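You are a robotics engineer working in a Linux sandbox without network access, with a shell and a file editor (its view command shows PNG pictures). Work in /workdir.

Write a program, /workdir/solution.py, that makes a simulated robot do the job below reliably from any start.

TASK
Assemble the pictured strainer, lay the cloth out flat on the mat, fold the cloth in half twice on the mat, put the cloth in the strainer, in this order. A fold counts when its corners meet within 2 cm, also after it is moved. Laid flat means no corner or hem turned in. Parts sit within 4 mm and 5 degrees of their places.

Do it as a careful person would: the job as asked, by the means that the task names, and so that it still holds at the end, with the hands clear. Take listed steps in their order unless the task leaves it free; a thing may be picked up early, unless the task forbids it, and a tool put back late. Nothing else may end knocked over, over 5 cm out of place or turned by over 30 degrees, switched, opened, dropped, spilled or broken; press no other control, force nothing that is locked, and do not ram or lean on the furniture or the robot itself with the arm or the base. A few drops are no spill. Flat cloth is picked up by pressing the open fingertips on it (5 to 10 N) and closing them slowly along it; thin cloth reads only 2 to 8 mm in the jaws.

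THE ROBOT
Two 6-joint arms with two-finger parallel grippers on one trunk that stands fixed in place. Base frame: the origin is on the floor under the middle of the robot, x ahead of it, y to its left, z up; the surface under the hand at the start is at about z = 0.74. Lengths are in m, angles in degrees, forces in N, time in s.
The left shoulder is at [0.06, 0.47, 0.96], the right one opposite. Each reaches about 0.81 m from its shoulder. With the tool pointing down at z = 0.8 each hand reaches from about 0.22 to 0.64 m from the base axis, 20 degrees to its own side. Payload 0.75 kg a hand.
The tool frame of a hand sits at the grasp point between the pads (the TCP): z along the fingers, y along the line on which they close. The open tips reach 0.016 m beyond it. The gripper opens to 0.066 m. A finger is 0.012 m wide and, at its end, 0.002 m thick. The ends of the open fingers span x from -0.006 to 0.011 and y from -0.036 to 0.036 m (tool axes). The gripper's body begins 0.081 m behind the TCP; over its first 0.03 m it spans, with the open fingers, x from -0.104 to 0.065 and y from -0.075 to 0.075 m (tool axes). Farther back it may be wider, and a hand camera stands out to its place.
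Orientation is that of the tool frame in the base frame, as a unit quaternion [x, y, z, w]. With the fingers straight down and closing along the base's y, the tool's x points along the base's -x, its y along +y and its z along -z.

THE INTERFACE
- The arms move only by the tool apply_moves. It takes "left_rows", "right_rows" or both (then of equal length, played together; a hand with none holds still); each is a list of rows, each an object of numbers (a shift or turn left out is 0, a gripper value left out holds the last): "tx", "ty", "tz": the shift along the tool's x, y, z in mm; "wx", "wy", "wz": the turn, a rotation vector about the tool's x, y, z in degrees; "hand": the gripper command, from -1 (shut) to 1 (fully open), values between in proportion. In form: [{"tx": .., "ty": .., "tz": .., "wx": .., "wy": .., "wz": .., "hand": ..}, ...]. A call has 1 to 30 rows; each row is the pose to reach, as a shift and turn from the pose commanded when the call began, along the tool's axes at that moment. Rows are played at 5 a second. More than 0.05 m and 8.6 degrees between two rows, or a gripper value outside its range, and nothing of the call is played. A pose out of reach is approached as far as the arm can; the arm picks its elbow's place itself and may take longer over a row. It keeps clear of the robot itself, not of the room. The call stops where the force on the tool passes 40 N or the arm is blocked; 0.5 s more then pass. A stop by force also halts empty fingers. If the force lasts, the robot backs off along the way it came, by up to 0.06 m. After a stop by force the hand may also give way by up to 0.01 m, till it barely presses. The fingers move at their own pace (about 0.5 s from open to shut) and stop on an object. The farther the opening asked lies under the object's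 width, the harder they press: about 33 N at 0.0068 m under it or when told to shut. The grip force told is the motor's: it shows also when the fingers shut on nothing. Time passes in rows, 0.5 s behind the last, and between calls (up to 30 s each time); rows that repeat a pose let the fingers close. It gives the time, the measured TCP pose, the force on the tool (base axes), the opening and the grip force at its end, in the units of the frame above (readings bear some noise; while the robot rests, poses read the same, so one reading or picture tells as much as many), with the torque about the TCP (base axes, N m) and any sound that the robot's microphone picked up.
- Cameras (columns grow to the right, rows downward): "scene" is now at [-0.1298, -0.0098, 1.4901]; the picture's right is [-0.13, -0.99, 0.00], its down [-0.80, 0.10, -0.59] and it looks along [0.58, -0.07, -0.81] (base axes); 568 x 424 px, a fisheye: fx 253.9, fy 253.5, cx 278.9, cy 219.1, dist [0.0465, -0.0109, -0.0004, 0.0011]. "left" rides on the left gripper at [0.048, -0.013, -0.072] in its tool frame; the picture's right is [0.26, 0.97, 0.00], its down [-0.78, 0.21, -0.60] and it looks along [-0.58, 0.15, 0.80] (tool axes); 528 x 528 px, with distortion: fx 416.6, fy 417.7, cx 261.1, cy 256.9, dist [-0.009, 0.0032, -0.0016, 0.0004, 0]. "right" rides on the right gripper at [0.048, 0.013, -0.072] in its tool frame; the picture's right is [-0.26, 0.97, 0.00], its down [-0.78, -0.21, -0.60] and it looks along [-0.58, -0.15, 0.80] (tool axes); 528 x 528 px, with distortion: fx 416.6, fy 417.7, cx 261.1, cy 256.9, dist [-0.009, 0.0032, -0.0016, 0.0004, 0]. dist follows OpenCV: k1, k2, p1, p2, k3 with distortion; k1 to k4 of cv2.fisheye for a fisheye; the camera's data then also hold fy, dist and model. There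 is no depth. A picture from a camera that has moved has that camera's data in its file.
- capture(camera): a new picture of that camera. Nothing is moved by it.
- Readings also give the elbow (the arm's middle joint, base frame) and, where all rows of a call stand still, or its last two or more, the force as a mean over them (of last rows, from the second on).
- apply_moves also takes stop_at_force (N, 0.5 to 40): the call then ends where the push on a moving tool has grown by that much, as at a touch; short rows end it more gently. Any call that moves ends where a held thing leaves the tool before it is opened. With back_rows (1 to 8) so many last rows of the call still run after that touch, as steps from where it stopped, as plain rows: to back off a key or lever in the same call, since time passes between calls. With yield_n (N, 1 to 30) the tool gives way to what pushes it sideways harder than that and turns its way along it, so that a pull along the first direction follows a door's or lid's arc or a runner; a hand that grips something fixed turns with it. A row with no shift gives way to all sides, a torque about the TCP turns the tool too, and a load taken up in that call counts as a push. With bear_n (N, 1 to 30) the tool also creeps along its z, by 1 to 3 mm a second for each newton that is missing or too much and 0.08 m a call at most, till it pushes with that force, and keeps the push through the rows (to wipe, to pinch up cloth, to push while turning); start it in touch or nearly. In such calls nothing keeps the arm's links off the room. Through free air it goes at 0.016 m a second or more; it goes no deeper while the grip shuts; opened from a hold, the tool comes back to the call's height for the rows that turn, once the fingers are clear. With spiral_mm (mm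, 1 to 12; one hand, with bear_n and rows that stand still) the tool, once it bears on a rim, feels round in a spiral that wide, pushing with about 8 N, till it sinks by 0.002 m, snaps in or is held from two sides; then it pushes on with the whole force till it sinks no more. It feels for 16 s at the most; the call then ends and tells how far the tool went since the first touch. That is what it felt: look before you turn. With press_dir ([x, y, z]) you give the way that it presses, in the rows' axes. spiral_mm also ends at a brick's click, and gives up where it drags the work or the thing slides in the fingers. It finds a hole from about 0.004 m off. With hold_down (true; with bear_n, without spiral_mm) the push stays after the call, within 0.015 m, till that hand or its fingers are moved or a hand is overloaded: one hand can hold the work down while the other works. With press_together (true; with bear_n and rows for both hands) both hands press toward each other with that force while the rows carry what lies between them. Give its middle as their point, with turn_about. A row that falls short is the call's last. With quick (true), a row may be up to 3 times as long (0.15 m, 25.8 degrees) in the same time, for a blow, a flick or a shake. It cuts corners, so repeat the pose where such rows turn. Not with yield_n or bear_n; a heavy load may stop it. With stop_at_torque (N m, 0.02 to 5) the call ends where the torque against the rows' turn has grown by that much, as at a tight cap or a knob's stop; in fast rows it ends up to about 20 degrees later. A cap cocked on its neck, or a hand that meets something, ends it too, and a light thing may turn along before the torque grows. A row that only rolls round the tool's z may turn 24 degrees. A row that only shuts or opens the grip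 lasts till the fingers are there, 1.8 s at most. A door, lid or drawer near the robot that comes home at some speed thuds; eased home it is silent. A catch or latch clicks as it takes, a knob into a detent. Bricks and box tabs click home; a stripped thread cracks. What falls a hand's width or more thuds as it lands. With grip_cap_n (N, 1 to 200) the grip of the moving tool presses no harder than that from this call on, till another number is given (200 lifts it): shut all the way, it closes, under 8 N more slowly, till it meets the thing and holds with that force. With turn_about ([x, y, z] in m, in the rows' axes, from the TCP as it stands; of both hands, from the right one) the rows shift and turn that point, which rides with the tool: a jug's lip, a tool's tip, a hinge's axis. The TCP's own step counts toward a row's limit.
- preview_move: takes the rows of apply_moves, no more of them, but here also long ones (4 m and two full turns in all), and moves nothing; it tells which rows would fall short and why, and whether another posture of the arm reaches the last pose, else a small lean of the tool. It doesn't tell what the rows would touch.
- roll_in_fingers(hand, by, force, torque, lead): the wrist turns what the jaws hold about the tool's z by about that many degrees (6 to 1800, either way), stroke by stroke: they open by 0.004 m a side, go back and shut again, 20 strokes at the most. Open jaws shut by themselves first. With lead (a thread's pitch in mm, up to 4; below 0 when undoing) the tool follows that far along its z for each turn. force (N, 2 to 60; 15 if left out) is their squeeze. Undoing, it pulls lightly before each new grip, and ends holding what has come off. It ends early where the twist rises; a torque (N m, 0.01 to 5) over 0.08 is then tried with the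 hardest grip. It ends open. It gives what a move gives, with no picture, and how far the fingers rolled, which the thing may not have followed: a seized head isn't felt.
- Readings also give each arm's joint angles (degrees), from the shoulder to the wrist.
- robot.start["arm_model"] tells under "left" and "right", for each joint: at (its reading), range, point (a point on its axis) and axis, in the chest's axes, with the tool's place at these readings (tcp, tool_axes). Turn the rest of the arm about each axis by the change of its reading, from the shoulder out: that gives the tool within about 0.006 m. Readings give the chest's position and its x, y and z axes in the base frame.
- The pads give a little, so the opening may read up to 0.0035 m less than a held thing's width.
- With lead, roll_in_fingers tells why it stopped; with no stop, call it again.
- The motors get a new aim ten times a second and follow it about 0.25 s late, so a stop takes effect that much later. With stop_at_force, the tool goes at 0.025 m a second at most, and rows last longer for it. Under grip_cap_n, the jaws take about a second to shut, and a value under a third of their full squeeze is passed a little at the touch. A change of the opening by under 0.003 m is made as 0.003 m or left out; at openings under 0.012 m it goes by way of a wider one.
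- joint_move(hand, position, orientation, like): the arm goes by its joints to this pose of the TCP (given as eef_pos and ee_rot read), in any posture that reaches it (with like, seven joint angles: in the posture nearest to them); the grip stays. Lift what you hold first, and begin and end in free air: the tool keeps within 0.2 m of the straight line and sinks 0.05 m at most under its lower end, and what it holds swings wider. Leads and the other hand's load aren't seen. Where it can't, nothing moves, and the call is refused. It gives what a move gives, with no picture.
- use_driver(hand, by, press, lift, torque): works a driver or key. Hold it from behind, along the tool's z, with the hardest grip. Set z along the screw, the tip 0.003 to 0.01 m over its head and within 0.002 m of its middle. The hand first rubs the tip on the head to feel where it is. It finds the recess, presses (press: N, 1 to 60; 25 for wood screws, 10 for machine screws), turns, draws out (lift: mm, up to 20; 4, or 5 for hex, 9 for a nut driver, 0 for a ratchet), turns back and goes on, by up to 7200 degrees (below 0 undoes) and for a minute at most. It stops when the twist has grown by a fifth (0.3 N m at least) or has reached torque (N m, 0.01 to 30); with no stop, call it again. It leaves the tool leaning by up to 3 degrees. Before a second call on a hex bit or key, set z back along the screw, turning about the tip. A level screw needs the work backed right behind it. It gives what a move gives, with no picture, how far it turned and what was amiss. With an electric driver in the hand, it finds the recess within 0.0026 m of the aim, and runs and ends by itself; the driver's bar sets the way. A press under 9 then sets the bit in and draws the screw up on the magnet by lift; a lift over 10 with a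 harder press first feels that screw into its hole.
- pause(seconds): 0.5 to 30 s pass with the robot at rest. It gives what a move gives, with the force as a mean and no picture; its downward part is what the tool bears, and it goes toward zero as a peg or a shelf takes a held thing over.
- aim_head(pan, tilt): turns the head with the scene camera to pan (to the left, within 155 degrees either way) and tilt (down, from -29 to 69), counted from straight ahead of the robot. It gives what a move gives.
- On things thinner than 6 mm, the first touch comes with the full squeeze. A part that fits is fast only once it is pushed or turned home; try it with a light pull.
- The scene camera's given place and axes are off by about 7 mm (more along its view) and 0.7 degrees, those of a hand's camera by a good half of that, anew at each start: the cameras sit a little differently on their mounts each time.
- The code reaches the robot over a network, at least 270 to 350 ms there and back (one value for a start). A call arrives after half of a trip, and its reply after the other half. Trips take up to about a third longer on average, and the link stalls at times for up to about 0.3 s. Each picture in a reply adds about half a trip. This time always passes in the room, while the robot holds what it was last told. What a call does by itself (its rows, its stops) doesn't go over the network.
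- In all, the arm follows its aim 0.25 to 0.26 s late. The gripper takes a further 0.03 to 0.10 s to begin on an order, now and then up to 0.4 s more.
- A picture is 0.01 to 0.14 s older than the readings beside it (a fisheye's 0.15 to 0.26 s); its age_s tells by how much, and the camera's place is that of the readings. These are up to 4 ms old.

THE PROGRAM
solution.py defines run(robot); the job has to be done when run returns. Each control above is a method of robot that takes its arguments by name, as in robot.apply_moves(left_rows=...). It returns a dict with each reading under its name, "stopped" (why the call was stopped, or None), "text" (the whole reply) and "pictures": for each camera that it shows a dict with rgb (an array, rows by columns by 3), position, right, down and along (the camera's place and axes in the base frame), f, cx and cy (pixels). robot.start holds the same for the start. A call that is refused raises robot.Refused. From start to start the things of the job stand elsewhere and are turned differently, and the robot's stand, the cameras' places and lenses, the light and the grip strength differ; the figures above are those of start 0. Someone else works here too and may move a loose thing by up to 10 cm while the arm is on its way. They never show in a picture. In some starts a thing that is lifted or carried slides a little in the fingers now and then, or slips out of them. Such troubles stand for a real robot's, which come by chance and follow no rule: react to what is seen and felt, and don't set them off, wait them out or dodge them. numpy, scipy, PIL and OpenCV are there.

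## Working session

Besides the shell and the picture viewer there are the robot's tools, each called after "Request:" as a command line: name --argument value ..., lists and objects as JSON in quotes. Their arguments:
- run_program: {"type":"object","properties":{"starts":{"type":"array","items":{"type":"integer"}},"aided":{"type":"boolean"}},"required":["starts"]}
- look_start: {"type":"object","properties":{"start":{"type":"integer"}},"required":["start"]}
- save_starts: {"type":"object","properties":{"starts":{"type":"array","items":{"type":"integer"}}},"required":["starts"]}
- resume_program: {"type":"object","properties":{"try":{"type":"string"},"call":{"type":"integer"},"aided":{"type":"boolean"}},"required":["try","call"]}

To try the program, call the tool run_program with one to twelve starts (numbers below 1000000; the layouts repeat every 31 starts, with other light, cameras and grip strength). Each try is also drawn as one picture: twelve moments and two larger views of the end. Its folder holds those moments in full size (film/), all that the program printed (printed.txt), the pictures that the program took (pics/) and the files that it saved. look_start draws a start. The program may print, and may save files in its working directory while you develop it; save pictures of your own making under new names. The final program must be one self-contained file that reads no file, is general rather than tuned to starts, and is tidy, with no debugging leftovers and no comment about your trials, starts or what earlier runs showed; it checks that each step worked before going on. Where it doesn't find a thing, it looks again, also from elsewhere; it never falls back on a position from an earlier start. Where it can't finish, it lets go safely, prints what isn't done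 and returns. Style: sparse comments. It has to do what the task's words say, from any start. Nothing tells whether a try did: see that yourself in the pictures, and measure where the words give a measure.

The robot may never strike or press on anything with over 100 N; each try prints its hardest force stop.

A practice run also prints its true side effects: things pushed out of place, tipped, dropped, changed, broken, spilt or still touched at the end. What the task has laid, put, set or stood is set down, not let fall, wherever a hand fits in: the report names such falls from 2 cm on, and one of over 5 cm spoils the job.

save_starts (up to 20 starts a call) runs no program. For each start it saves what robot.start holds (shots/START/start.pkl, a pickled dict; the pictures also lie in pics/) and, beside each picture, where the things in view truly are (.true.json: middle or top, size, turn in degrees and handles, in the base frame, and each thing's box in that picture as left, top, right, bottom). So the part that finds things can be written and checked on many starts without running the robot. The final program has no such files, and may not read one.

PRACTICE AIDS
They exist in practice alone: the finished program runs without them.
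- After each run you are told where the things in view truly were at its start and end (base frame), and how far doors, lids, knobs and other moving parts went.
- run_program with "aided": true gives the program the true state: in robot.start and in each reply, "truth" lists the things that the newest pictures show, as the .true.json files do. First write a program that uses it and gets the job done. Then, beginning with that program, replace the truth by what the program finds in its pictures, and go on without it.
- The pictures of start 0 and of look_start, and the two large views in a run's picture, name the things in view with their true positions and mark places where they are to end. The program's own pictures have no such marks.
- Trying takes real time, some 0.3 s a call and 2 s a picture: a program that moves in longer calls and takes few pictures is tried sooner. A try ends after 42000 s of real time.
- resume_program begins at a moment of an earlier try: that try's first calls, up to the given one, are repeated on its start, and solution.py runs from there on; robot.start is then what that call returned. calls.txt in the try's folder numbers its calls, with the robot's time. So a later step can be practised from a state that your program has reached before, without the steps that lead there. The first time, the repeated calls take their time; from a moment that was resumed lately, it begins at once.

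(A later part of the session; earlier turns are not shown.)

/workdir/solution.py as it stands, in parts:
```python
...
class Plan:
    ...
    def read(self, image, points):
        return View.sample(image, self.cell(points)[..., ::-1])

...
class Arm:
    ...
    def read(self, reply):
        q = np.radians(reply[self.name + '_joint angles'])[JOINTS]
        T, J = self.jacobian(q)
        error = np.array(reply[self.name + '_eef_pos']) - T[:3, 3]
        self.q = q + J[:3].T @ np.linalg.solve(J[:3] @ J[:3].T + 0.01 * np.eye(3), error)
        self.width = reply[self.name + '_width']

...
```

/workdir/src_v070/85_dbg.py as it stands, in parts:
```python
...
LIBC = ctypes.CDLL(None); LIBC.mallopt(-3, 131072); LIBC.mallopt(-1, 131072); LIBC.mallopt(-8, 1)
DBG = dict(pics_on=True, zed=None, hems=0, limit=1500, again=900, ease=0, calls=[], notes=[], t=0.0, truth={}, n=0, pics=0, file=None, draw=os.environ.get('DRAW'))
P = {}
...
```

```bash
cd /workdir && sed -i 's/limit=1500, again=900/limit=1700, again=1700/' src/85_dbg.py && python3 build.py src/90_main.py && ls STOP 2>/dev/null; python3 -c "import ast;ast.parse(open('solution.py').read())" && wc -l solution.py && (timeout 500 sh dd.sh two stow 2>&1 | tail -8)
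```

```text
3138 solution.py
0.1 two_f True rows 168 cpu 1.4 {'jump': 0.226, 'gap': 0.016}
0.1 two_n True rows 176 cpu 1.1 {'jump': 0.191, 'gap': 0.04}
0.1 two_back False rows 85 cpu 0.6 {'jump': 0.225, 'gap': 0.021}
0.1 stow True rows 256 cpu 1.0 {'jump': 0.186, 'gap': 0.023}
0.1 stow_l True rows 220 cpu 0.9 {'jump': 0.186, 'gap': 0.023}
0.1 stow_r True rows 220 cpu 0.9 {'jump': 0.187, 'gap': 0.023}
0.1 stow_f True rows 221 cpu 0.9 {'jump': 0.186, 'gap': 0.023}
0.1 stow_n True rows 221 cpu 0.9 {'jump': 0.189, 'gap': 0.023}
```

Request:
run_program --starts '[224,225,226,227,228,229,230,232]' --aided true

```text
start 224: the program ran to its end; ended at 1016 s after 562 calls; force stops 0; side effects: none; picture: runs/072_start224/film.png
truly, at the start (base frame, m): bearer rail middle [0.558, -0.435, 0.757], turned -92.0 degrees; bearer rail middle [0.603, -0.37, 0.757], turned -90.0 degrees; bearer rail middle [0.653, -0.29, 0.757], turned -98.0 degrees; strainer middle [0.385, 0.282, 0.758], turned -84.0 degrees; cloth middle [0.596, 0.263, 0.756], its own corners [[0.646, 0.353, 0.741], [0.627, 0.245, 0.741], [0.562, 0.154, 0.741], [0.618, 0.323, 0.742]], 25% lying open; mat top [0.453, -0.05, 0.744], turned 90.0 degrees; strain sieve top [0.385, 0.282, 0.751], turned -84.0 degrees
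truly, at the end (base frame, m): bearer rail middle [0.324, -0.374, 0.791], turned -90.0 degrees; bearer rail middle [0.398, -0.374, 0.791], turned -90.0 degrees; bearer rail middle [0.473, -0.375, 0.791], turned -90.0 degrees; strainer middle [0.399, -0.374, 0.809], turned -90.0 degrees; cloth middle [0.393, -0.376, 0.806], its own corners [[0.322, -0.437, 0.804], [0.329, -0.438, 0.806], [0.327, -0.436, 0.813], [0.325, -0.44, 0.803]], 26% lying open; mat top [0.453, -0.05, 0.744], turned 90.0 degrees; strain sieve top [0.399, -0.374, 0.802], turned -90.0 degrees; stoneware dish middle [0.398, -0.375, 0.765], turned -90.0 degrees

start 225: the program ran to its end; ended at 1045 s after 572 calls; force stops 0; side effects: none; picture: runs/072_start225/film.png
truly, at the start (base frame, m): bearer rail middle [0.551, -0.399, 0.757], turned -88.0 degrees; bearer rail middle [0.601, -0.373, 0.757], turned -92.0 degrees; bearer rail middle [0.677, -0.373, 0.757], turned -80.0 degrees; strainer middle [0.381, 0.253, 0.758], turned -94.0 degrees; cloth middle [0.566, 0.271, 0.756], its own corners [[0.646, 0.341, 0.741], [0.645, 0.252, 0.747], [0.518, 0.185, 0.741], [0.494, 0.319, 0.783]], 31% lying open; mat top [0.453, -0.05, 0.744], turned 90.0 degrees; strain sieve top [0.381, 0.253, 0.751], turned -94.0 degrees; stoneware dish middle [0.398, -0.375, 0.765], turned -90.0 degrees
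truly, at the end (base frame, m): bearer rail middle [0.323, -0.375, 0.791], turned -90.0 degrees; bearer rail middle [0.398, -0.375, 0.791], turned -90.0 degrees; bearer rail middle [0.473, -0.375, 0.791], turned -90.0 degrees; strainer middle [0.399, -0.375, 0.809], turned -90.0 degrees; cloth middle [0.396, -0.377, 0.806], its own corners [[0.323, -0.43, 0.807], [0.323, -0.432, 0.805], [0.321, -0.432, 0.803], [0.322, -0.432, 0.809]], 26% lying open; mat top [0.453, -0.05, 0.744], turned 90.0 degrees; strain sieve top [0.399, -0.375, 0.802], turned -90.0 degrees; stoneware dish middle [0.398, -0.375, 0.765], turned -90.0 degrees

start 226: the program ran to its end; ended at 1238 s after 673 calls; force stops 0; side effects: none; picture: runs/072_start226/film.png
truly, at the start (base frame, m): bearer rail middle [0.545, -0.376, 0.757], turned -92.0 degrees; bearer rail middle [0.601, -0.354, 0.757], turned -83.0 degrees; bearer rail middle [0.679, -0.311, 0.757], turned 91.0 degrees; strainer middle [0.392, 0.32, 0.758], turned -93.0 degrees; cloth middle [0.601, 0.298, 0.757], its own corners [[0.647, 0.389, 0.741], [0.63, 0.29, 0.741], [0.591, 0.186, 0.766], [0.613, 0.357, 0.742]], 27% lying open; mat top [0.453, 0.0, 0.744], turned 90.0 degrees; strain sieve top [0.392, 0.32, 0.751], turned -93.0 degrees; stoneware dish middle [0.398, -0.325, 0.765], turned -90.0 degrees
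truly, at the end (base frame, m): bearer rail middle [0.323, -0.325, 0.791], turned -90.0 degrees; bearer rail middle [0.398, -0.324, 0.791], turned -90.0 degrees; bearer rail middle [0.473, -0.325, 0.791], turned 90.0 degrees; strainer middle [0.398, -0.323, 0.809], turned -90.0 degrees; cloth middle [0.389, -0.321, 0.806], its own corners [[0.324, -0.379, 0.812], [0.328, -0.39, 0.807], [0.319, -0.385, 0.803], [0.325, -0.39, 0.803]], 27% lying open; mat top [0.453, 0.0, 0.744], turned 90.0 degrees; strain sieve top [0.398, -0.323, 0.802], turned -90.0 degrees; stoneware dish middle [0.398, -0.325, 0.765], turned -90.0 degrees

start 227: the program ran to its end; ended at 1088 s after 556 calls; force stops 0; side effects: none; picture: runs/072_start227/film.png
truly, at the start (base frame, m): bearer rail middle [0.553, -0.378, 0.757], turned -89.0 degrees; bearer rail middle [0.626, -0.403, 0.757], turned -81.0 degrees; bearer rail middle [0.718, -0.412, 0.757], turned 87.0 degrees; strainer middle [0.389, 0.314, 0.758], turned 0.0 degrees; cloth middle [0.626, 0.264, 0.758], its own corners [[0.682, 0.347, 0.741], [0.649, 0.247, 0.741], [0.588, 0.17, 0.761], [0.64, 0.342, 0.743]], 25% lying open; mat top [0.453, -0.05, 0.744], turned 90.0 degrees; strain sieve top [0.389, 0.314, 0.751], turned 0.0 degrees; stoneware dish middle [0.398, -0.375, 0.765], turned -90.0 degrees
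truly, at the end (base frame, m): bearer rail middle [0.323, -0.376, 0.791], turned -90.0 degrees; bearer rail middle [0.398, -0.375, 0.791], turned -90.0 degrees; bearer rail middle [0.473, -0.374, 0.791], turned 90.0 degrees; strainer middle [0.399, -0.376, 0.809], turned -90.0 degrees; cloth middle [0.399, -0.377, 0.807], its own corners [[0.328, -0.433, 0.81], [0.326, -0.432, 0.808], [0.324, -0.434, 0.806], [0.33, -0.432, 0.811]], 26% lying open; mat top [0.453, -0.05, 0.744], turned 90.0 degrees; strain sieve top [0.399, -0.376, 0.802], turned -90.0 degrees; stoneware dish middle [0.398, -0.375, 0.765], turned -90.0 degrees

start 228: the program ran to its end; ended at 1545 s after 776 calls; force stops 0; side effects: none; picture: runs/072_start228/film.png
truly, at the start (base frame, m): bearer rail middle [0.549, -0.354, 0.757], turned 88.0 degrees; bearer rail middle [0.602, -0.261, 0.757], turned -95.0 degrees; bearer rail middle [0.673, -0.314, 0.757], turned -93.0 degrees; strainer middle [0.38, 0.384, 0.758], turned -85.0 degrees; cloth middle [0.591, 0.354, 0.762], its own corners [[0.643, 0.438, 0.741], [0.62, 0.342, 0.741], [0.57, 0.251, 0.743], [0.612, 0.408, 0.742]], 23% lying open; mat top [0.453, 0.05, 0.744], turned 90.0 degrees; strain sieve top [0.38, 0.384, 0.751], turned -85.0 degrees
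truly, at the end (base frame, m): bearer rail middle [0.323, -0.274, 0.791], turned 90.0 degrees; bearer rail middle [0.397, -0.275, 0.791], turned -90.0 degrees; bearer rail middle [0.473, -0.274, 0.791], turned -90.0 degrees; strainer middle [0.398, -0.274, 0.809], turned -90.0 degrees; cloth middle [0.396, -0.273, 0.808], its own corners [[0.324, -0.329, 0.815], [0.325, -0.33, 0.813], [0.316, -0.318, 0.804], [0.324, -0.309, 0.803]], 25% lying open; mat top [0.453, 0.05, 0.744], turned 90.0 degrees; strain sieve top [0.398, -0.274, 0.802], turned -90.0 degrees; stoneware dish middle [0.398, -0.275, 0.765], turned -90.0 degrees

start 229: the program ran to its end; ended at 977 s after 525 calls; force stops 0; side effects: none; picture: runs/072_start229/film.png
truly, at the start (base frame, m): bearer rail middle [0.56, -0.265, 0.757], turned -93.0 degrees; bearer rail middle [0.609, -0.264, 0.757], turned -89.0 degrees; bearer rail middle [0.651, -0.279, 0.757], turned -91.0 degrees; strainer middle [0.383, 0.339, 0.758], turned -87.0 degrees; cloth middle [0.575, 0.386, 0.759], its own corners [[0.629, 0.476, 0.741], [0.616, 0.379, 0.741], [0.563, 0.301, 0.741], [0.611, 0.422, 0.762]], 26% lying open; mat top [0.453, 0.05, 0.744], turned 90.0 degrees; strain sieve top [0.383, 0.339, 0.751], turned -87.0 degrees
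truly, at the end (base frame, m): bearer rail middle [0.323, -0.275, 0.791], turned -90.0 degrees; bearer rail middle [0.397, -0.275, 0.791], turned -90.0 degrees; bearer rail middle [0.472, -0.275, 0.791], turned -90.0 degrees; strainer middle [0.397, -0.276, 0.809], turned -90.0 degrees; cloth middle [0.396, -0.274, 0.806], its own corners [[0.332, -0.327, 0.814], [0.332, -0.337, 0.812], [0.317, -0.33, 0.81], [0.324, -0.333, 0.81]], 27% lying open; mat top [0.453, 0.05, 0.744], turned 90.0 degrees; strain sieve top [0.397, -0.276, 0.802], turned -90.0 degrees; stoneware dish middle [0.398, -0.275, 0.765], turned -90.0 degrees

start 230: the program ran to its end; ended at 1685 s after 866 calls; force stops 0; side effects: none; picture: runs/072_start230/film.png
truly, at the start (base frame, m): bearer rail middle [0.658, -0.268, 0.757], turned -90.0 degrees; bearer rail middle [0.562, -0.332, 0.757], turned -94.0 degrees; bearer rail middle [0.731, -0.298, 0.757], turned -85.0 degrees; strainer middle [0.388, 0.343, 0.758], turned -87.0 degrees; cloth middle [0.601, 0.319, 0.76], its own corners [[0.666, 0.402, 0.741], [0.634, 0.314, 0.741], [0.578, 0.258, 0.741], [0.609, 0.376, 0.766]], 25% lying open; mat top [0.453, 0.05, 0.744], turned 90.0 degrees; strain sieve top [0.388, 0.343, 0.751], turned -87.0 degrees
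truly, at the end (base frame, m): bearer rail middle [0.398, -0.275, 0.791], turned -90.0 degrees; bearer rail middle [0.323, -0.274, 0.791], turned -90.0 degrees; bearer rail middle [0.473, -0.274, 0.791], turned -90.0 degrees; strainer middle [0.399, -0.275, 0.809], turned -90.0 degrees; cloth middle [0.397, -0.273, 0.809], its own corners [[0.331, -0.336, 0.811], [0.324, -0.311, 0.803], [0.329, -0.34, 0.806], [0.329, -0.332, 0.81]], 26% lying open; mat top [0.453, 0.05, 0.744], turned 90.0 degrees; strain sieve top [0.399, -0.275, 0.802], turned -90.0 degrees; stoneware dish middle [0.398, -0.275, 0.765], turned -90.0 degrees

start 232: the program ran to its end; ended at 1211 s after 654 calls; force stops 0; side effects: none; picture: runs/072_start232/film.png
truly, at the start (base frame, m): bearer rail middle [0.557, -0.347, 0.757], turned -93.0 degrees; bearer rail middle [0.614, -0.312, 0.757], turned -91.0 degrees; bearer rail middle [0.648, -0.32, 0.757], turned -90.0 degrees; strainer middle [0.375, 0.356, 0.758], turned -86.0 degrees; cloth middle [0.566, 0.329, 0.757], its own corners [[0.644, 0.415, 0.741], [0.633, 0.318, 0.746], [0.521, 0.264, 0.741], [0.547, 0.348, 0.784]], 30% lying open; mat top [0.453, 0.0, 0.744], turned 90.0 degrees; strain sieve top [0.375, 0.356, 0.751], turned -86.0 degrees
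truly, at the end (base frame, m): bearer rail middle [0.322, -0.325, 0.791], turned -90.0 degrees; bearer rail middle [0.397, -0.325, 0.791], turned -90.0 degrees; bearer rail middle [0.472, -0.325, 0.791], turned -90.0 degrees; strainer middle [0.397, -0.325, 0.809], turned -90.0 degrees; cloth middle [0.39, -0.326, 0.806], its own corners [[0.32, -0.385, 0.811], [0.324, -0.383, 0.812], [0.327, -0.394, 0.803], [0.322, -0.389, 0.81]], 27% lying open; mat top [0.453, 0.0, 0.744], turned 90.0 degrees; strain sieve top [0.397, -0.325, 0.802], turned -90.0 degrees; stoneware dish middle [0.398, -0.325, 0.765], turned -90.0 degrees
```

```bash
cd /workdir && for s in 224 225 226 227 228 229 230 232; do echo == $s; grep -E "unmoved|ASSEMBLED|FLAT|AGAIN|FINISHED|FAILED|OVERTIME|TROUBLE|in sieve|slack|STOPPED|SOUND" runs/072_start$s/dbg.txt | cut -c1-170; done; python3 an79.py 072
```

```text
== 224
[114 190s p32] STOPPED stopped in row 1 (right hand): the held thing left the tool; the commanded pose is now the measured one
[167 276s p45] unmoved? 0.6667 [-0.3  0.7 -0.   0.   0.  -0.4] [0.385, 0.282, 0.758] [0.3826 0.28  ]
[170 279s p46] unmoved? 0.1111 [ 0.3 -0.6  0.   0.  -0.   0.4] [0.384, 0.283, 0.758] [0.3826 0.28  ]
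[186 302s p50] unmoved? 0.5 [-0.7  0.4 -0.  -0.   0.  -0.4] [0.384, 0.283, 0.758] [0.3828 0.2809]
[189 305s p51] unmoved? 0.0 [ 0.2 -1.3 -0.   0.  -0.   0.5] [0.384, 0.283, 0.758] [0.3828 0.2809]
[204 327s p55] unmoved? 0.0 [ 0.  -0.1 -0.   0.  -0.   1.3] [0.348, 0.34, 0.758] [0.3821 0.2816]
[223 354s p60] unmoved? 0.5 [-0.3  0.1 -0.  -0.  -0.  -0.2] [0.348, 0.34, 0.758] [0.3461 0.3379]
[226 357s p61] unmoved? 0.1111 [-1.6  0.5 -0.  -0.   0.  -0.4] [0.348, 0.34, 0.758] [0.3461 0.3379]
[239 382s p64] unmoved? 1.0 [ 0.3  0.7  0.  -0.   0.   0.1] [0.385, -0.001, 0.762] [ 0.3823 -0.0035]
[242 385s p65] unmoved? 0.8333 [-0.3 -0.  -0.  -0.   0.   0. ] [0.384, -0.001, 0.762] [ 0.3823 -0.0035]
[263 420s p69] ASSEMBLED
[377 654s p81] FLAT open 0.99 top 0.756 [[569, -129, 1], [570, 146, 12], [299, 154, 1], [295, -122, 5]] sides [275 271 276 274]
[446 790s p90] slack 0.0106
[561 1013s p105] in sieve 0.0751 0.2707 True [np.float64(0.01285496013218244)]
[561 1013s p105] FINISHED
== 225
[147 243s p40] unmoved? 0.5 [ 0.7 -1.   0.   0.  -0.   0.4] [0.381, 0.253, 0.758] [0.3813 0.2568]
[150 246s p41] unmoved? 0.0 [ 0.  -1.2 -0.   0.  -0.   0.2] [0.38, 0.254, 0.758] [0.3813 0.2568]
[164 267s p45] unmoved? 0.4783 [ 0.7 -0.9  0.   0.  -0.   0.4] [0.38, 0.254, 0.758] [0.3816 0.2566]
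[167 270s p46] unmoved? 0.0 [-0.  -0.7 -0.   0.  -0.   0.1] [0.381, 0.254, 0.758] [0.3816 0.2566]
[180 290s p50] unmoved? 0.5 [-0.1  0.6 -0.   0.   0.  -0.5] [0.381, 0.254, 0.758] [0.3811 0.2573]
[183 293s p51] unmoved? 0.0 [-0.  -0.1  0.   0.   0.  -1.4] [0.381, 0.253, 0.758] [0.3811 0.2573]
[196 318s p54] unmoved? 0.0 [0. 0. 0. 0. 0. 0.] [0.43, -0.08, 0.762] [0.3866 0.0005]
[209 338s p58] unmoved? 0.5 [-0.2  0.4 -0.  -0.   0.  -0.1] [0.43, -0.08, 0.762] [ 0.4291 -0.0764]
[212 341s p59] unmoved? 0.1667 [ 0.   0.6  0.  -0.  -0.  -0.1] [0.43, -0.08, 0.762] [ 0.4291 -0.0764]
[226 363s p63] unmoved? 0.6667 [ 0.   0.9  0.  -0.   0.  -0.1] [0.43, -0.08, 0.762] [ 0.429  -0.0767]
[230 367s p64] unmoved? 0.1667 [-0.  -0.8 -0.   0.   0.  -0.1] [0.43, -0.082, 0.762] [ 0.429  -0.0767]
[243 390s p67] unmoved? 1.0 [-0.5 -0.2 -0.  -0.   0.  -0.2] [0.388, -0.003, 0.762] [0.3874 0.0002]
[246 394s p68] unmoved? 0.8333 [-1.4 -0.6 -0.  -0.  -0.  -0.2] [0.387, -0.003, 0.762] [0.3874 0.0002]
[274 434s p74] unmoved? 1.0 [ 0.2  0.2  0.   0.  -0.  -0.1] [0.399, -0.374, 0.813] [ 0.398  -0.3719]
[277 437s p75] unmoved? 1.0 [-1.4 -0.5 -0.  -0.   0.  -0.1] [0.397, -0.374, 0.812] [ 0.398  -0.3719]
[298 466s p79] ASSEMBLED
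[400 690s p91] FLAT open 1.0 top 0.755 [[576, 143, 11], [564, -128, 1], [288, -114, 3], [306, 162, 1]] sides [271 276 277 271]
[465 829s p100] slack 0.0114
[571 1042s p113] in sieve 0.081 0.2712 True [np.float64(0.0045000000000000005)]
[571 1042s p113] FINISHED
== 226
[144 246s p40] unmoved? 0.25 [ 0.2  1.6  0.   0.   0.  -0.8] [0.392, 0.32, 0.758] [0.3923 0.3269]
[147 250s p41] unmoved? 0.0 [ 0.1  1.5  0.  -0.  -0.   1.7] [0.392, 0.319, 0.758] [0.3923 0.3269]
[161 270s p45] unmoved? 0.4286 [ 2.1  0.8  0.   0.  -0.   0.3] [0.392, 0.319, 0.758] [0.3907 0.3266]
[164 274s p46] unmoved? 0.0 [-0.   0.7  0.  -0.  -0.   2.1] [0.392, 0.318, 0.758] [0.3907 0.3266]
[177 294s p50] unmoved? 0.375 [ 2.2 -0.9  0.   0.  -0.   0.7] [0.392, 0.318, 0.758] [0.3922 0.3248]
[180 298s p51] unmoved? 0.0 [ 0.2  0.6 -0.  -0.  -0.   1.9] [0.392, 0.316, 0.758] [0.3922 0.3248]
[181 300s p51] STOPPED stopped in row 5 (left hand): the held thing left the tool; the commanded pose is now the measured one
[194 320s p55] unmoved? 0.375 [ 0.9  0.8  0.   0.  -0.  -0.2] [0.391, 0.318, 0.758] [0.3898 0.3255]
[197 323s p56] unmoved? 0.0 [ 0.   2.4  0.  -0.  -0.   1.8] [0.391, 0.318, 0.758] [0.3898 0.3255]
[210 343s p60] unmoved? 0.4286 [ 0.8 -0.1  0.  -0.  -0.   0.2] [0.391, 0.318, 0.758] [0.3895 0.3267]
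[213 346s p61] unmoved? 0.0 [-0.2  0.3  0.   0.  -0.   2.1] [0.391, 0.318, 0.758] [0.3895 0.3267]
[225 365s p65] unmoved? 0.4286 [ 2.3 -1.2  0.   0.  -0.   0.8] [0.391, 0.318, 0.758] [0.391  0.3247]
[228 369s p66] unmoved? 0.0 [ 0.   0.6  0.  -0.  -0.   1.8] [0.391, 0.316, 0.758] [0.391  0.3247]
[243 397s p69] unmoved? 0.9583 [-0.6 -0.  -0.  -0.   0.  -0.1] [0.385, -0.007, 0.762] [ 0.389  -0.0003]
[246 401s p70] unmoved? 0.8571 [-0.1 -0.4 -0.  -0.   0.  -0.2] [0.386, -0.007, 0.762] [ 0.389  -0.0003]
[247 403s p70] STOPPED stopped in row 4 (right hand): the held thing left the tool; the commanded pose is now the measured one
[268 442s p76] unmoved? 0.375 [ 0.1  0.1  0.   0.  -0.  -0. ] [0.38, -0.009, 0.762] [ 0.3817 -0.0014]
[272 447s p77] unmoved? 0.0 [-0.   0.7  0.  -0.  -0.   2.1] [0.379, -0.01, 0.762] [ 0.3817 -0.0014]
[284 467s p81] unmoved? 0.375 [ 0.3  0.1  0.   0.  -0.   0. ] [0.379, -0.01, 0.762] [ 0.3814 -0.0021]
[287 470s p82] unmoved? 0.0 [-0.1  1.   0.  -0.  -0.   2.1] [0.379, -0.01, 0.762] [ 0.3814 -0.0021]
[301 492s p86] unmoved? 0.375 [-0.1  0.  -0.   0.   0.  -0. ] [0.379, -0.01, 0.762] [ 0.3812 -0.0024]
[304 496s p87] unmoved? 0.0 [-0.2  1.1  0.  -0.  -0.   1.9] [0.379, -0.01, 0.762] [ 0.3812 -0.0024]
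[319 522s p90] unmoved? 0.9583 [-0.8 -0.4 -0.  -0.   0.  -0.3] [0.387, -0.009, 0.762] [ 0.3907 -0.002 ]
[323 527s p91] unmoved? 0.8571 [-0.5 -0.3 -0.  -0.   0.  -0.3] [0.387, -0.009, 0.762] [ 0.3907 -0.002 ]
[367 598s p97] ASSEMBLED
[493 866s p113] FLAT open 0.98 top 0.756 [[307, 140, 1], [578, 136, 12], [581, -140, 6], [307, -137, 2]] sides [271 276 274 277]
[563 1006s p122] slack 0.0095
[672 1234s p137] in sieve 0.0877 0.2775 True [np.float64(0.009486832980505138)]
[672 1234s p137] FINISHED
== 227
[168 279s p42] unmoved? 1.0 [-0.  -0.   0.  -0.  -0.   0.1] [0.389, 0.314, 0.758] [0.3886 0.3127]
[171 282s p43] unmoved? 0.8333 [-2.4 -0.5  0.  -0.  -0.   0. ] [0.386, 0.314, 0.758] [0.3886 0.3127]
[187 316s p46] unmoved? 1.0 [-0.3 -0.2 -0.  -0.   0.   0. ] [0.389, 0.003, 0.762] [0.3893 0.0019]
[191 320s p47] unmoved? 0.8333 [1.  0.3 0.  0.  0.  0. ] [0.391, 0.004, 0.762] [0.3893 0.0019]
[217 370s p51] ASSEMBLED
[379 727s p68] FLAT open 1.0 top 0.756 [[569, 161, 4], [579, -110, 2], [302, -121, 1], [297, 156, 1]] sides [271 277 277 272]
[445 863s p77] slack 0.0102
[555 1085s p92] in sieve 0.0803 0.2685 True [np.float64(0.008732124598286489)]
[555 1085s p92] FINISHED
== 228
[165 285s p45] unmoved? 0.5 [-0.1 -0.1 -0.   0.   0.  -0. ] [0.38, 0.384, 0.758] [0.375  0.3882]
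[168 288s p46] unmoved? 0.0 [ 0.1 -0.  -0.   0.  -0.   1.6] [0.38, 0.386, 0.758] [0.375  0.3882]
[181 308s p50] unmoved? 0.5 [ 0.1  0.3  0.   0.  -0.  -0.2] [0.38, 0.386, 0.758] [0.3747 0.3897]
[184 311s p51] unmoved? 0.0 [-0.1  0.7  0.  -0.   0.  -0.4] [0.38, 0.386, 0.758] [0.3747 0.3897]
[196 329s p55] unmoved? 0.5 [-0.5  0.6 -0.   0.   0.  -0.3] [0.38, 0.386, 0.758] [0.3748 0.3899]
[199 333s p56] unmoved? 0.0 [ 0.  -0.1 -0.  -0.   0.  -0.3] [0.38, 0.385, 0.758] [0.3748 0.3899]
[212 359s p59] unmoved? 1.0 [-0.2  0.3  0.  -0.   0.  -0. ] [0.385, 0.0, 0.762] [0.3808 0.0024]
[215 363s p60] unmoved? 0.875 [ 0.7 -0.3 -0.  -0.   0.  -0.1] [0.385, -0.001, 0.762] [0.3808 0.0024]
[237 400s p64] ASSEMBLED
[369 674s p80] FLAT open 1.0 top 0.751 [[299, 127, 1], [574, 115, 1], [572, -157, 2], [297, -149, 1]] sides [275 272 275 276]
[405 752s p85] AGAIN 0
[605 1199s p107] FLAT open 1.0 top 0.756 [[298, 121, 1], [573, 121, 1], [572, -152, 10], [298, -153, 1]] sides [275 273 274 274]
[671 1328s p116] slack 0.012
[775 1541s p129] in sieve 0.081 0.261 False [np.float64(0.01991230775173988)]
[775 1541s p129] FINISHED
== 229
[149 245s p40] unmoved? 0.5 [-0.6  0.8 -0.  -0.   0.  -0.2] [0.383, 0.339, 0.758] [0.3862 0.3383]
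[152 248s p41] unmoved? 0.0 [ 0.2  1.1 -0.  -0.  -0.   1.7] [0.383, 0.339, 0.758] [0.3862 0.3383]
[167 270s p45] unmoved? 0.5 [-0.5 -0.2 -0.   0.   0.   0.1] [0.383, 0.339, 0.758] [0.3862 0.3386]
[170 273s p46] unmoved? 0.0 [-0.1  2.5  0.  -0.  -0.   1.7] [0.382, 0.341, 0.758] [0.3862 0.3386]
[186 295s p50] unmoved? 0.5 [ 0.1  0.   0.  -0.  -0.  -0. ] [0.382, 0.341, 0.758] [0.3857 0.3405]
[189 299s p51] unmoved? 0.0 [-0.1  1.   0.  -0.  -0.   1.4] [0.382, 0.341, 0.758] [0.3857 0.3405]
[203 326s p54] unmoved? 0.96 [-0.3  0.1  0.  -0.   0.   0. ] [0.387, 0.002, 0.762] [0.393  0.0012]
[207 330s p55] unmoved? 0.875 [ 1.1 -0.1  0.  -0.   0.   0.2] [0.389, 0.002, 0.762] [0.393  0.0012]
[229 365s p59] ASSEMBLED
[348 627s p71] FLAT open 0.98 top 0.755 [[309, 120, 3], [581, 115, 5], [582, -156, 11], [313, -154, 1]] sides [272 271 269 274]
[415 757s p80] slack 0.006
[524 974s p93] in sieve 0.0861 0.2865 True [np.float64(0.016568041525780893)]
[524 974s p93] FINISHED
== 230
[167 269s p41] unmoved? 0.5 [ 1.6 -0.3  0.   0.  -0.   0.7] [0.388, 0.343, 0.758] [0.3906 0.3465]
[170 273s p42] unmoved? 0.1667 [-0.3 -0.5 -0.  -0.   0.  -0.7] [0.388, 0.341, 0.758] [0.3906 0.3465]
[185 294s p46] unmoved? 0.6667 [-0.4  0.8 -0.  -0.   0.  -0.4] [0.388, 0.341, 0.758] [0.3907 0.3452]
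[188 297s p47] unmoved? 0.0 [-0.   0.8  0.  -0.   0.  -0.6] [0.388, 0.341, 0.758] [0.3907 0.3452]
[204 320s p51] unmoved? 0.5 [ 1.3 -0.9  0.  -0.  -0.   0.7] [0.388, 0.341, 0.758] [0.3905 0.3452]
[207 323s p52] unmoved? 0.1667 [-0.1 -0.6 -0.   0.   0.  -0.3] [0.388, 0.34, 0.758] [0.3905 0.3452]
[222 350s p55] unmoved? 0.8889 [ 0.2  0.5  0.   0.  -0.   0. ] [0.386, -0.001, 0.762] [0.3901 0.0024]
[227 356s p56] unmoved? 0.8182 [ 0.2  1.7  0.  -0.   0.  -0. ] [0.387, -0.001, 0.762] [0.3901 0.0024]
[249 392s p60] ASSEMBLED
[691 1334s p105] FLAT open 1.0 top 0.757 [[576, 112, 1], [578, -165, 9], [305, -168, 1], [302, 106, 1]] sides [277 273 274 274]
[759 1467s p114] slack 0.0073
[865 1682s p127] in sieve 0.077 0.2677 True [np.float64(0.007)]
[865 1682s p127] FINISHED
== 232
[115 193s p32] STOPPED stopped in row 3 (right hand): the held thing left the tool; the commanded pose is now the measured one
[170 296s p37] STOPPED stopped in row 3 (right hand): the held thing left the tool; the commanded pose is now the measured one
[230 401s p51] unmoved? 0.5 [-0.1  0.2 -0.  -0.   0.  -0. ] [0.375, 0.356, 0.758] [0.382  0.3594]
[233 404s p52] unmoved? 0.0 [-0.1  1.3  0.  -0.  -0.   0.9] [0.375, 0.356, 0.758] [0.382  0.3594]
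[247 424s p56] unmoved? 0.5 [-0.4  0.1 -0.   0.   0.  -0.1] [0.375, 0.356, 0.758] [0.3824 0.36  ]
[250 428s p57] unmoved? 0.0 [-0.2  1.4  0.  -0.  -0.   0.7] [0.375, 0.357, 0.758] [0.3824 0.36  ]
[265 449s p61] unmoved? 0.5 [ 0.  -0.3 -0.  -0.  -0.   0. ] [0.375, 0.357, 0.758] [0.3816 0.361 ]
[270 454s p62] unmoved? 0.0 [ 0.  -0.1 -0.   0.  -0.   1. ] [0.375, 0.357, 0.758] [0.3816 0.361 ]
[285 482s p65] unmoved? 1.0 [-0.2  0.1  0.  -0.   0.   0. ] [0.379, -0.006, 0.762] [ 0.387  -0.0031]
[288 485s p66] unmoved? 0.8333 [-0.5 -0.4 -0.  -0.   0.  -0. ] [0.378, -0.006, 0.762] [ 0.387  -0.0031]
[313 529s p70] ASSEMBLED
[469 849s p90] FLAT open 1.0 top 0.756 [[573, 136, 9], [300, 123, 1], [309, -151, 6], [581, -140, 12]] sides [273 274 272 276]
[537 979s p99] slack 0.0112
[653 1208s p114] in sieve 0.0781 0.2763 True [np.float64(0.0075663729752107785)]
[653 1208s p114] FINISHED
072:224 f [  2   1] h [  3  -3] | al [  0   3  -7  -0] out [ -0  -2   3   0] z [  1   2   4   9] 10 | al [  1   4  -3  -1] out [  3  -0   0  -2] z11 10
072:225 f [ -5   2] h [  1  -4] | al [  2  -2  -2   2] out [ -4  -2   2   6] z [  1   1   2   4] 10 | al [  2  -0  -1   0] out [  0  -0  -2   0] z 7 6
072:226 f [  4   1] h [  4  -2] | al [ -1   3  -7   1] out [  1  -1   7  -4] z [  1   2   5  10] 14 | al [ -1   6  -4   1] out [  2  -2   2  -8] z10 14
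072:227 f [ -6   2] h [  1   4] | al [  3   1  -3  -1] out [ -5  -2   6   2] z [  1   3   6   7] 13 | al [  3   1  -1  -3] out [  1  -1   1  -1] z 9 8
072:228 no fold 2
072:228 f [ -1  -0] h [  2   1] | al [  4   3  -9  -3] out [ -5  -4   9   4] z [  1   3   9   9] 20 | al [  0   8  -1  -0] out [-14  -5   6   6] z13 23
072:229 f [  9   3] h [  7   3] | al [  4   9  -5  -4] out [ -0  -2  11   0] z [  6   8   8  13] 19 | al [  4  11  -4  -4] out [  1  -1   5  -5] z12 16
072:230 f [  9 -26] h [  3   1] | al [  0   6  -9  -0] out [ -1 -25   2   1] z [  6   2  11   8] 32 | al [  0   5  -2  -0] out [  6 -22   2  -2] z 9 29
072:232 f [ -2  -5] h [ -3  -0] | al [  4   2  -4  -2] out [ -1   0   3  -0] z [  1   8   9   9] 11 | al [ -4   1   3  -1] out [  7   2  -2  -4] z10 14
```

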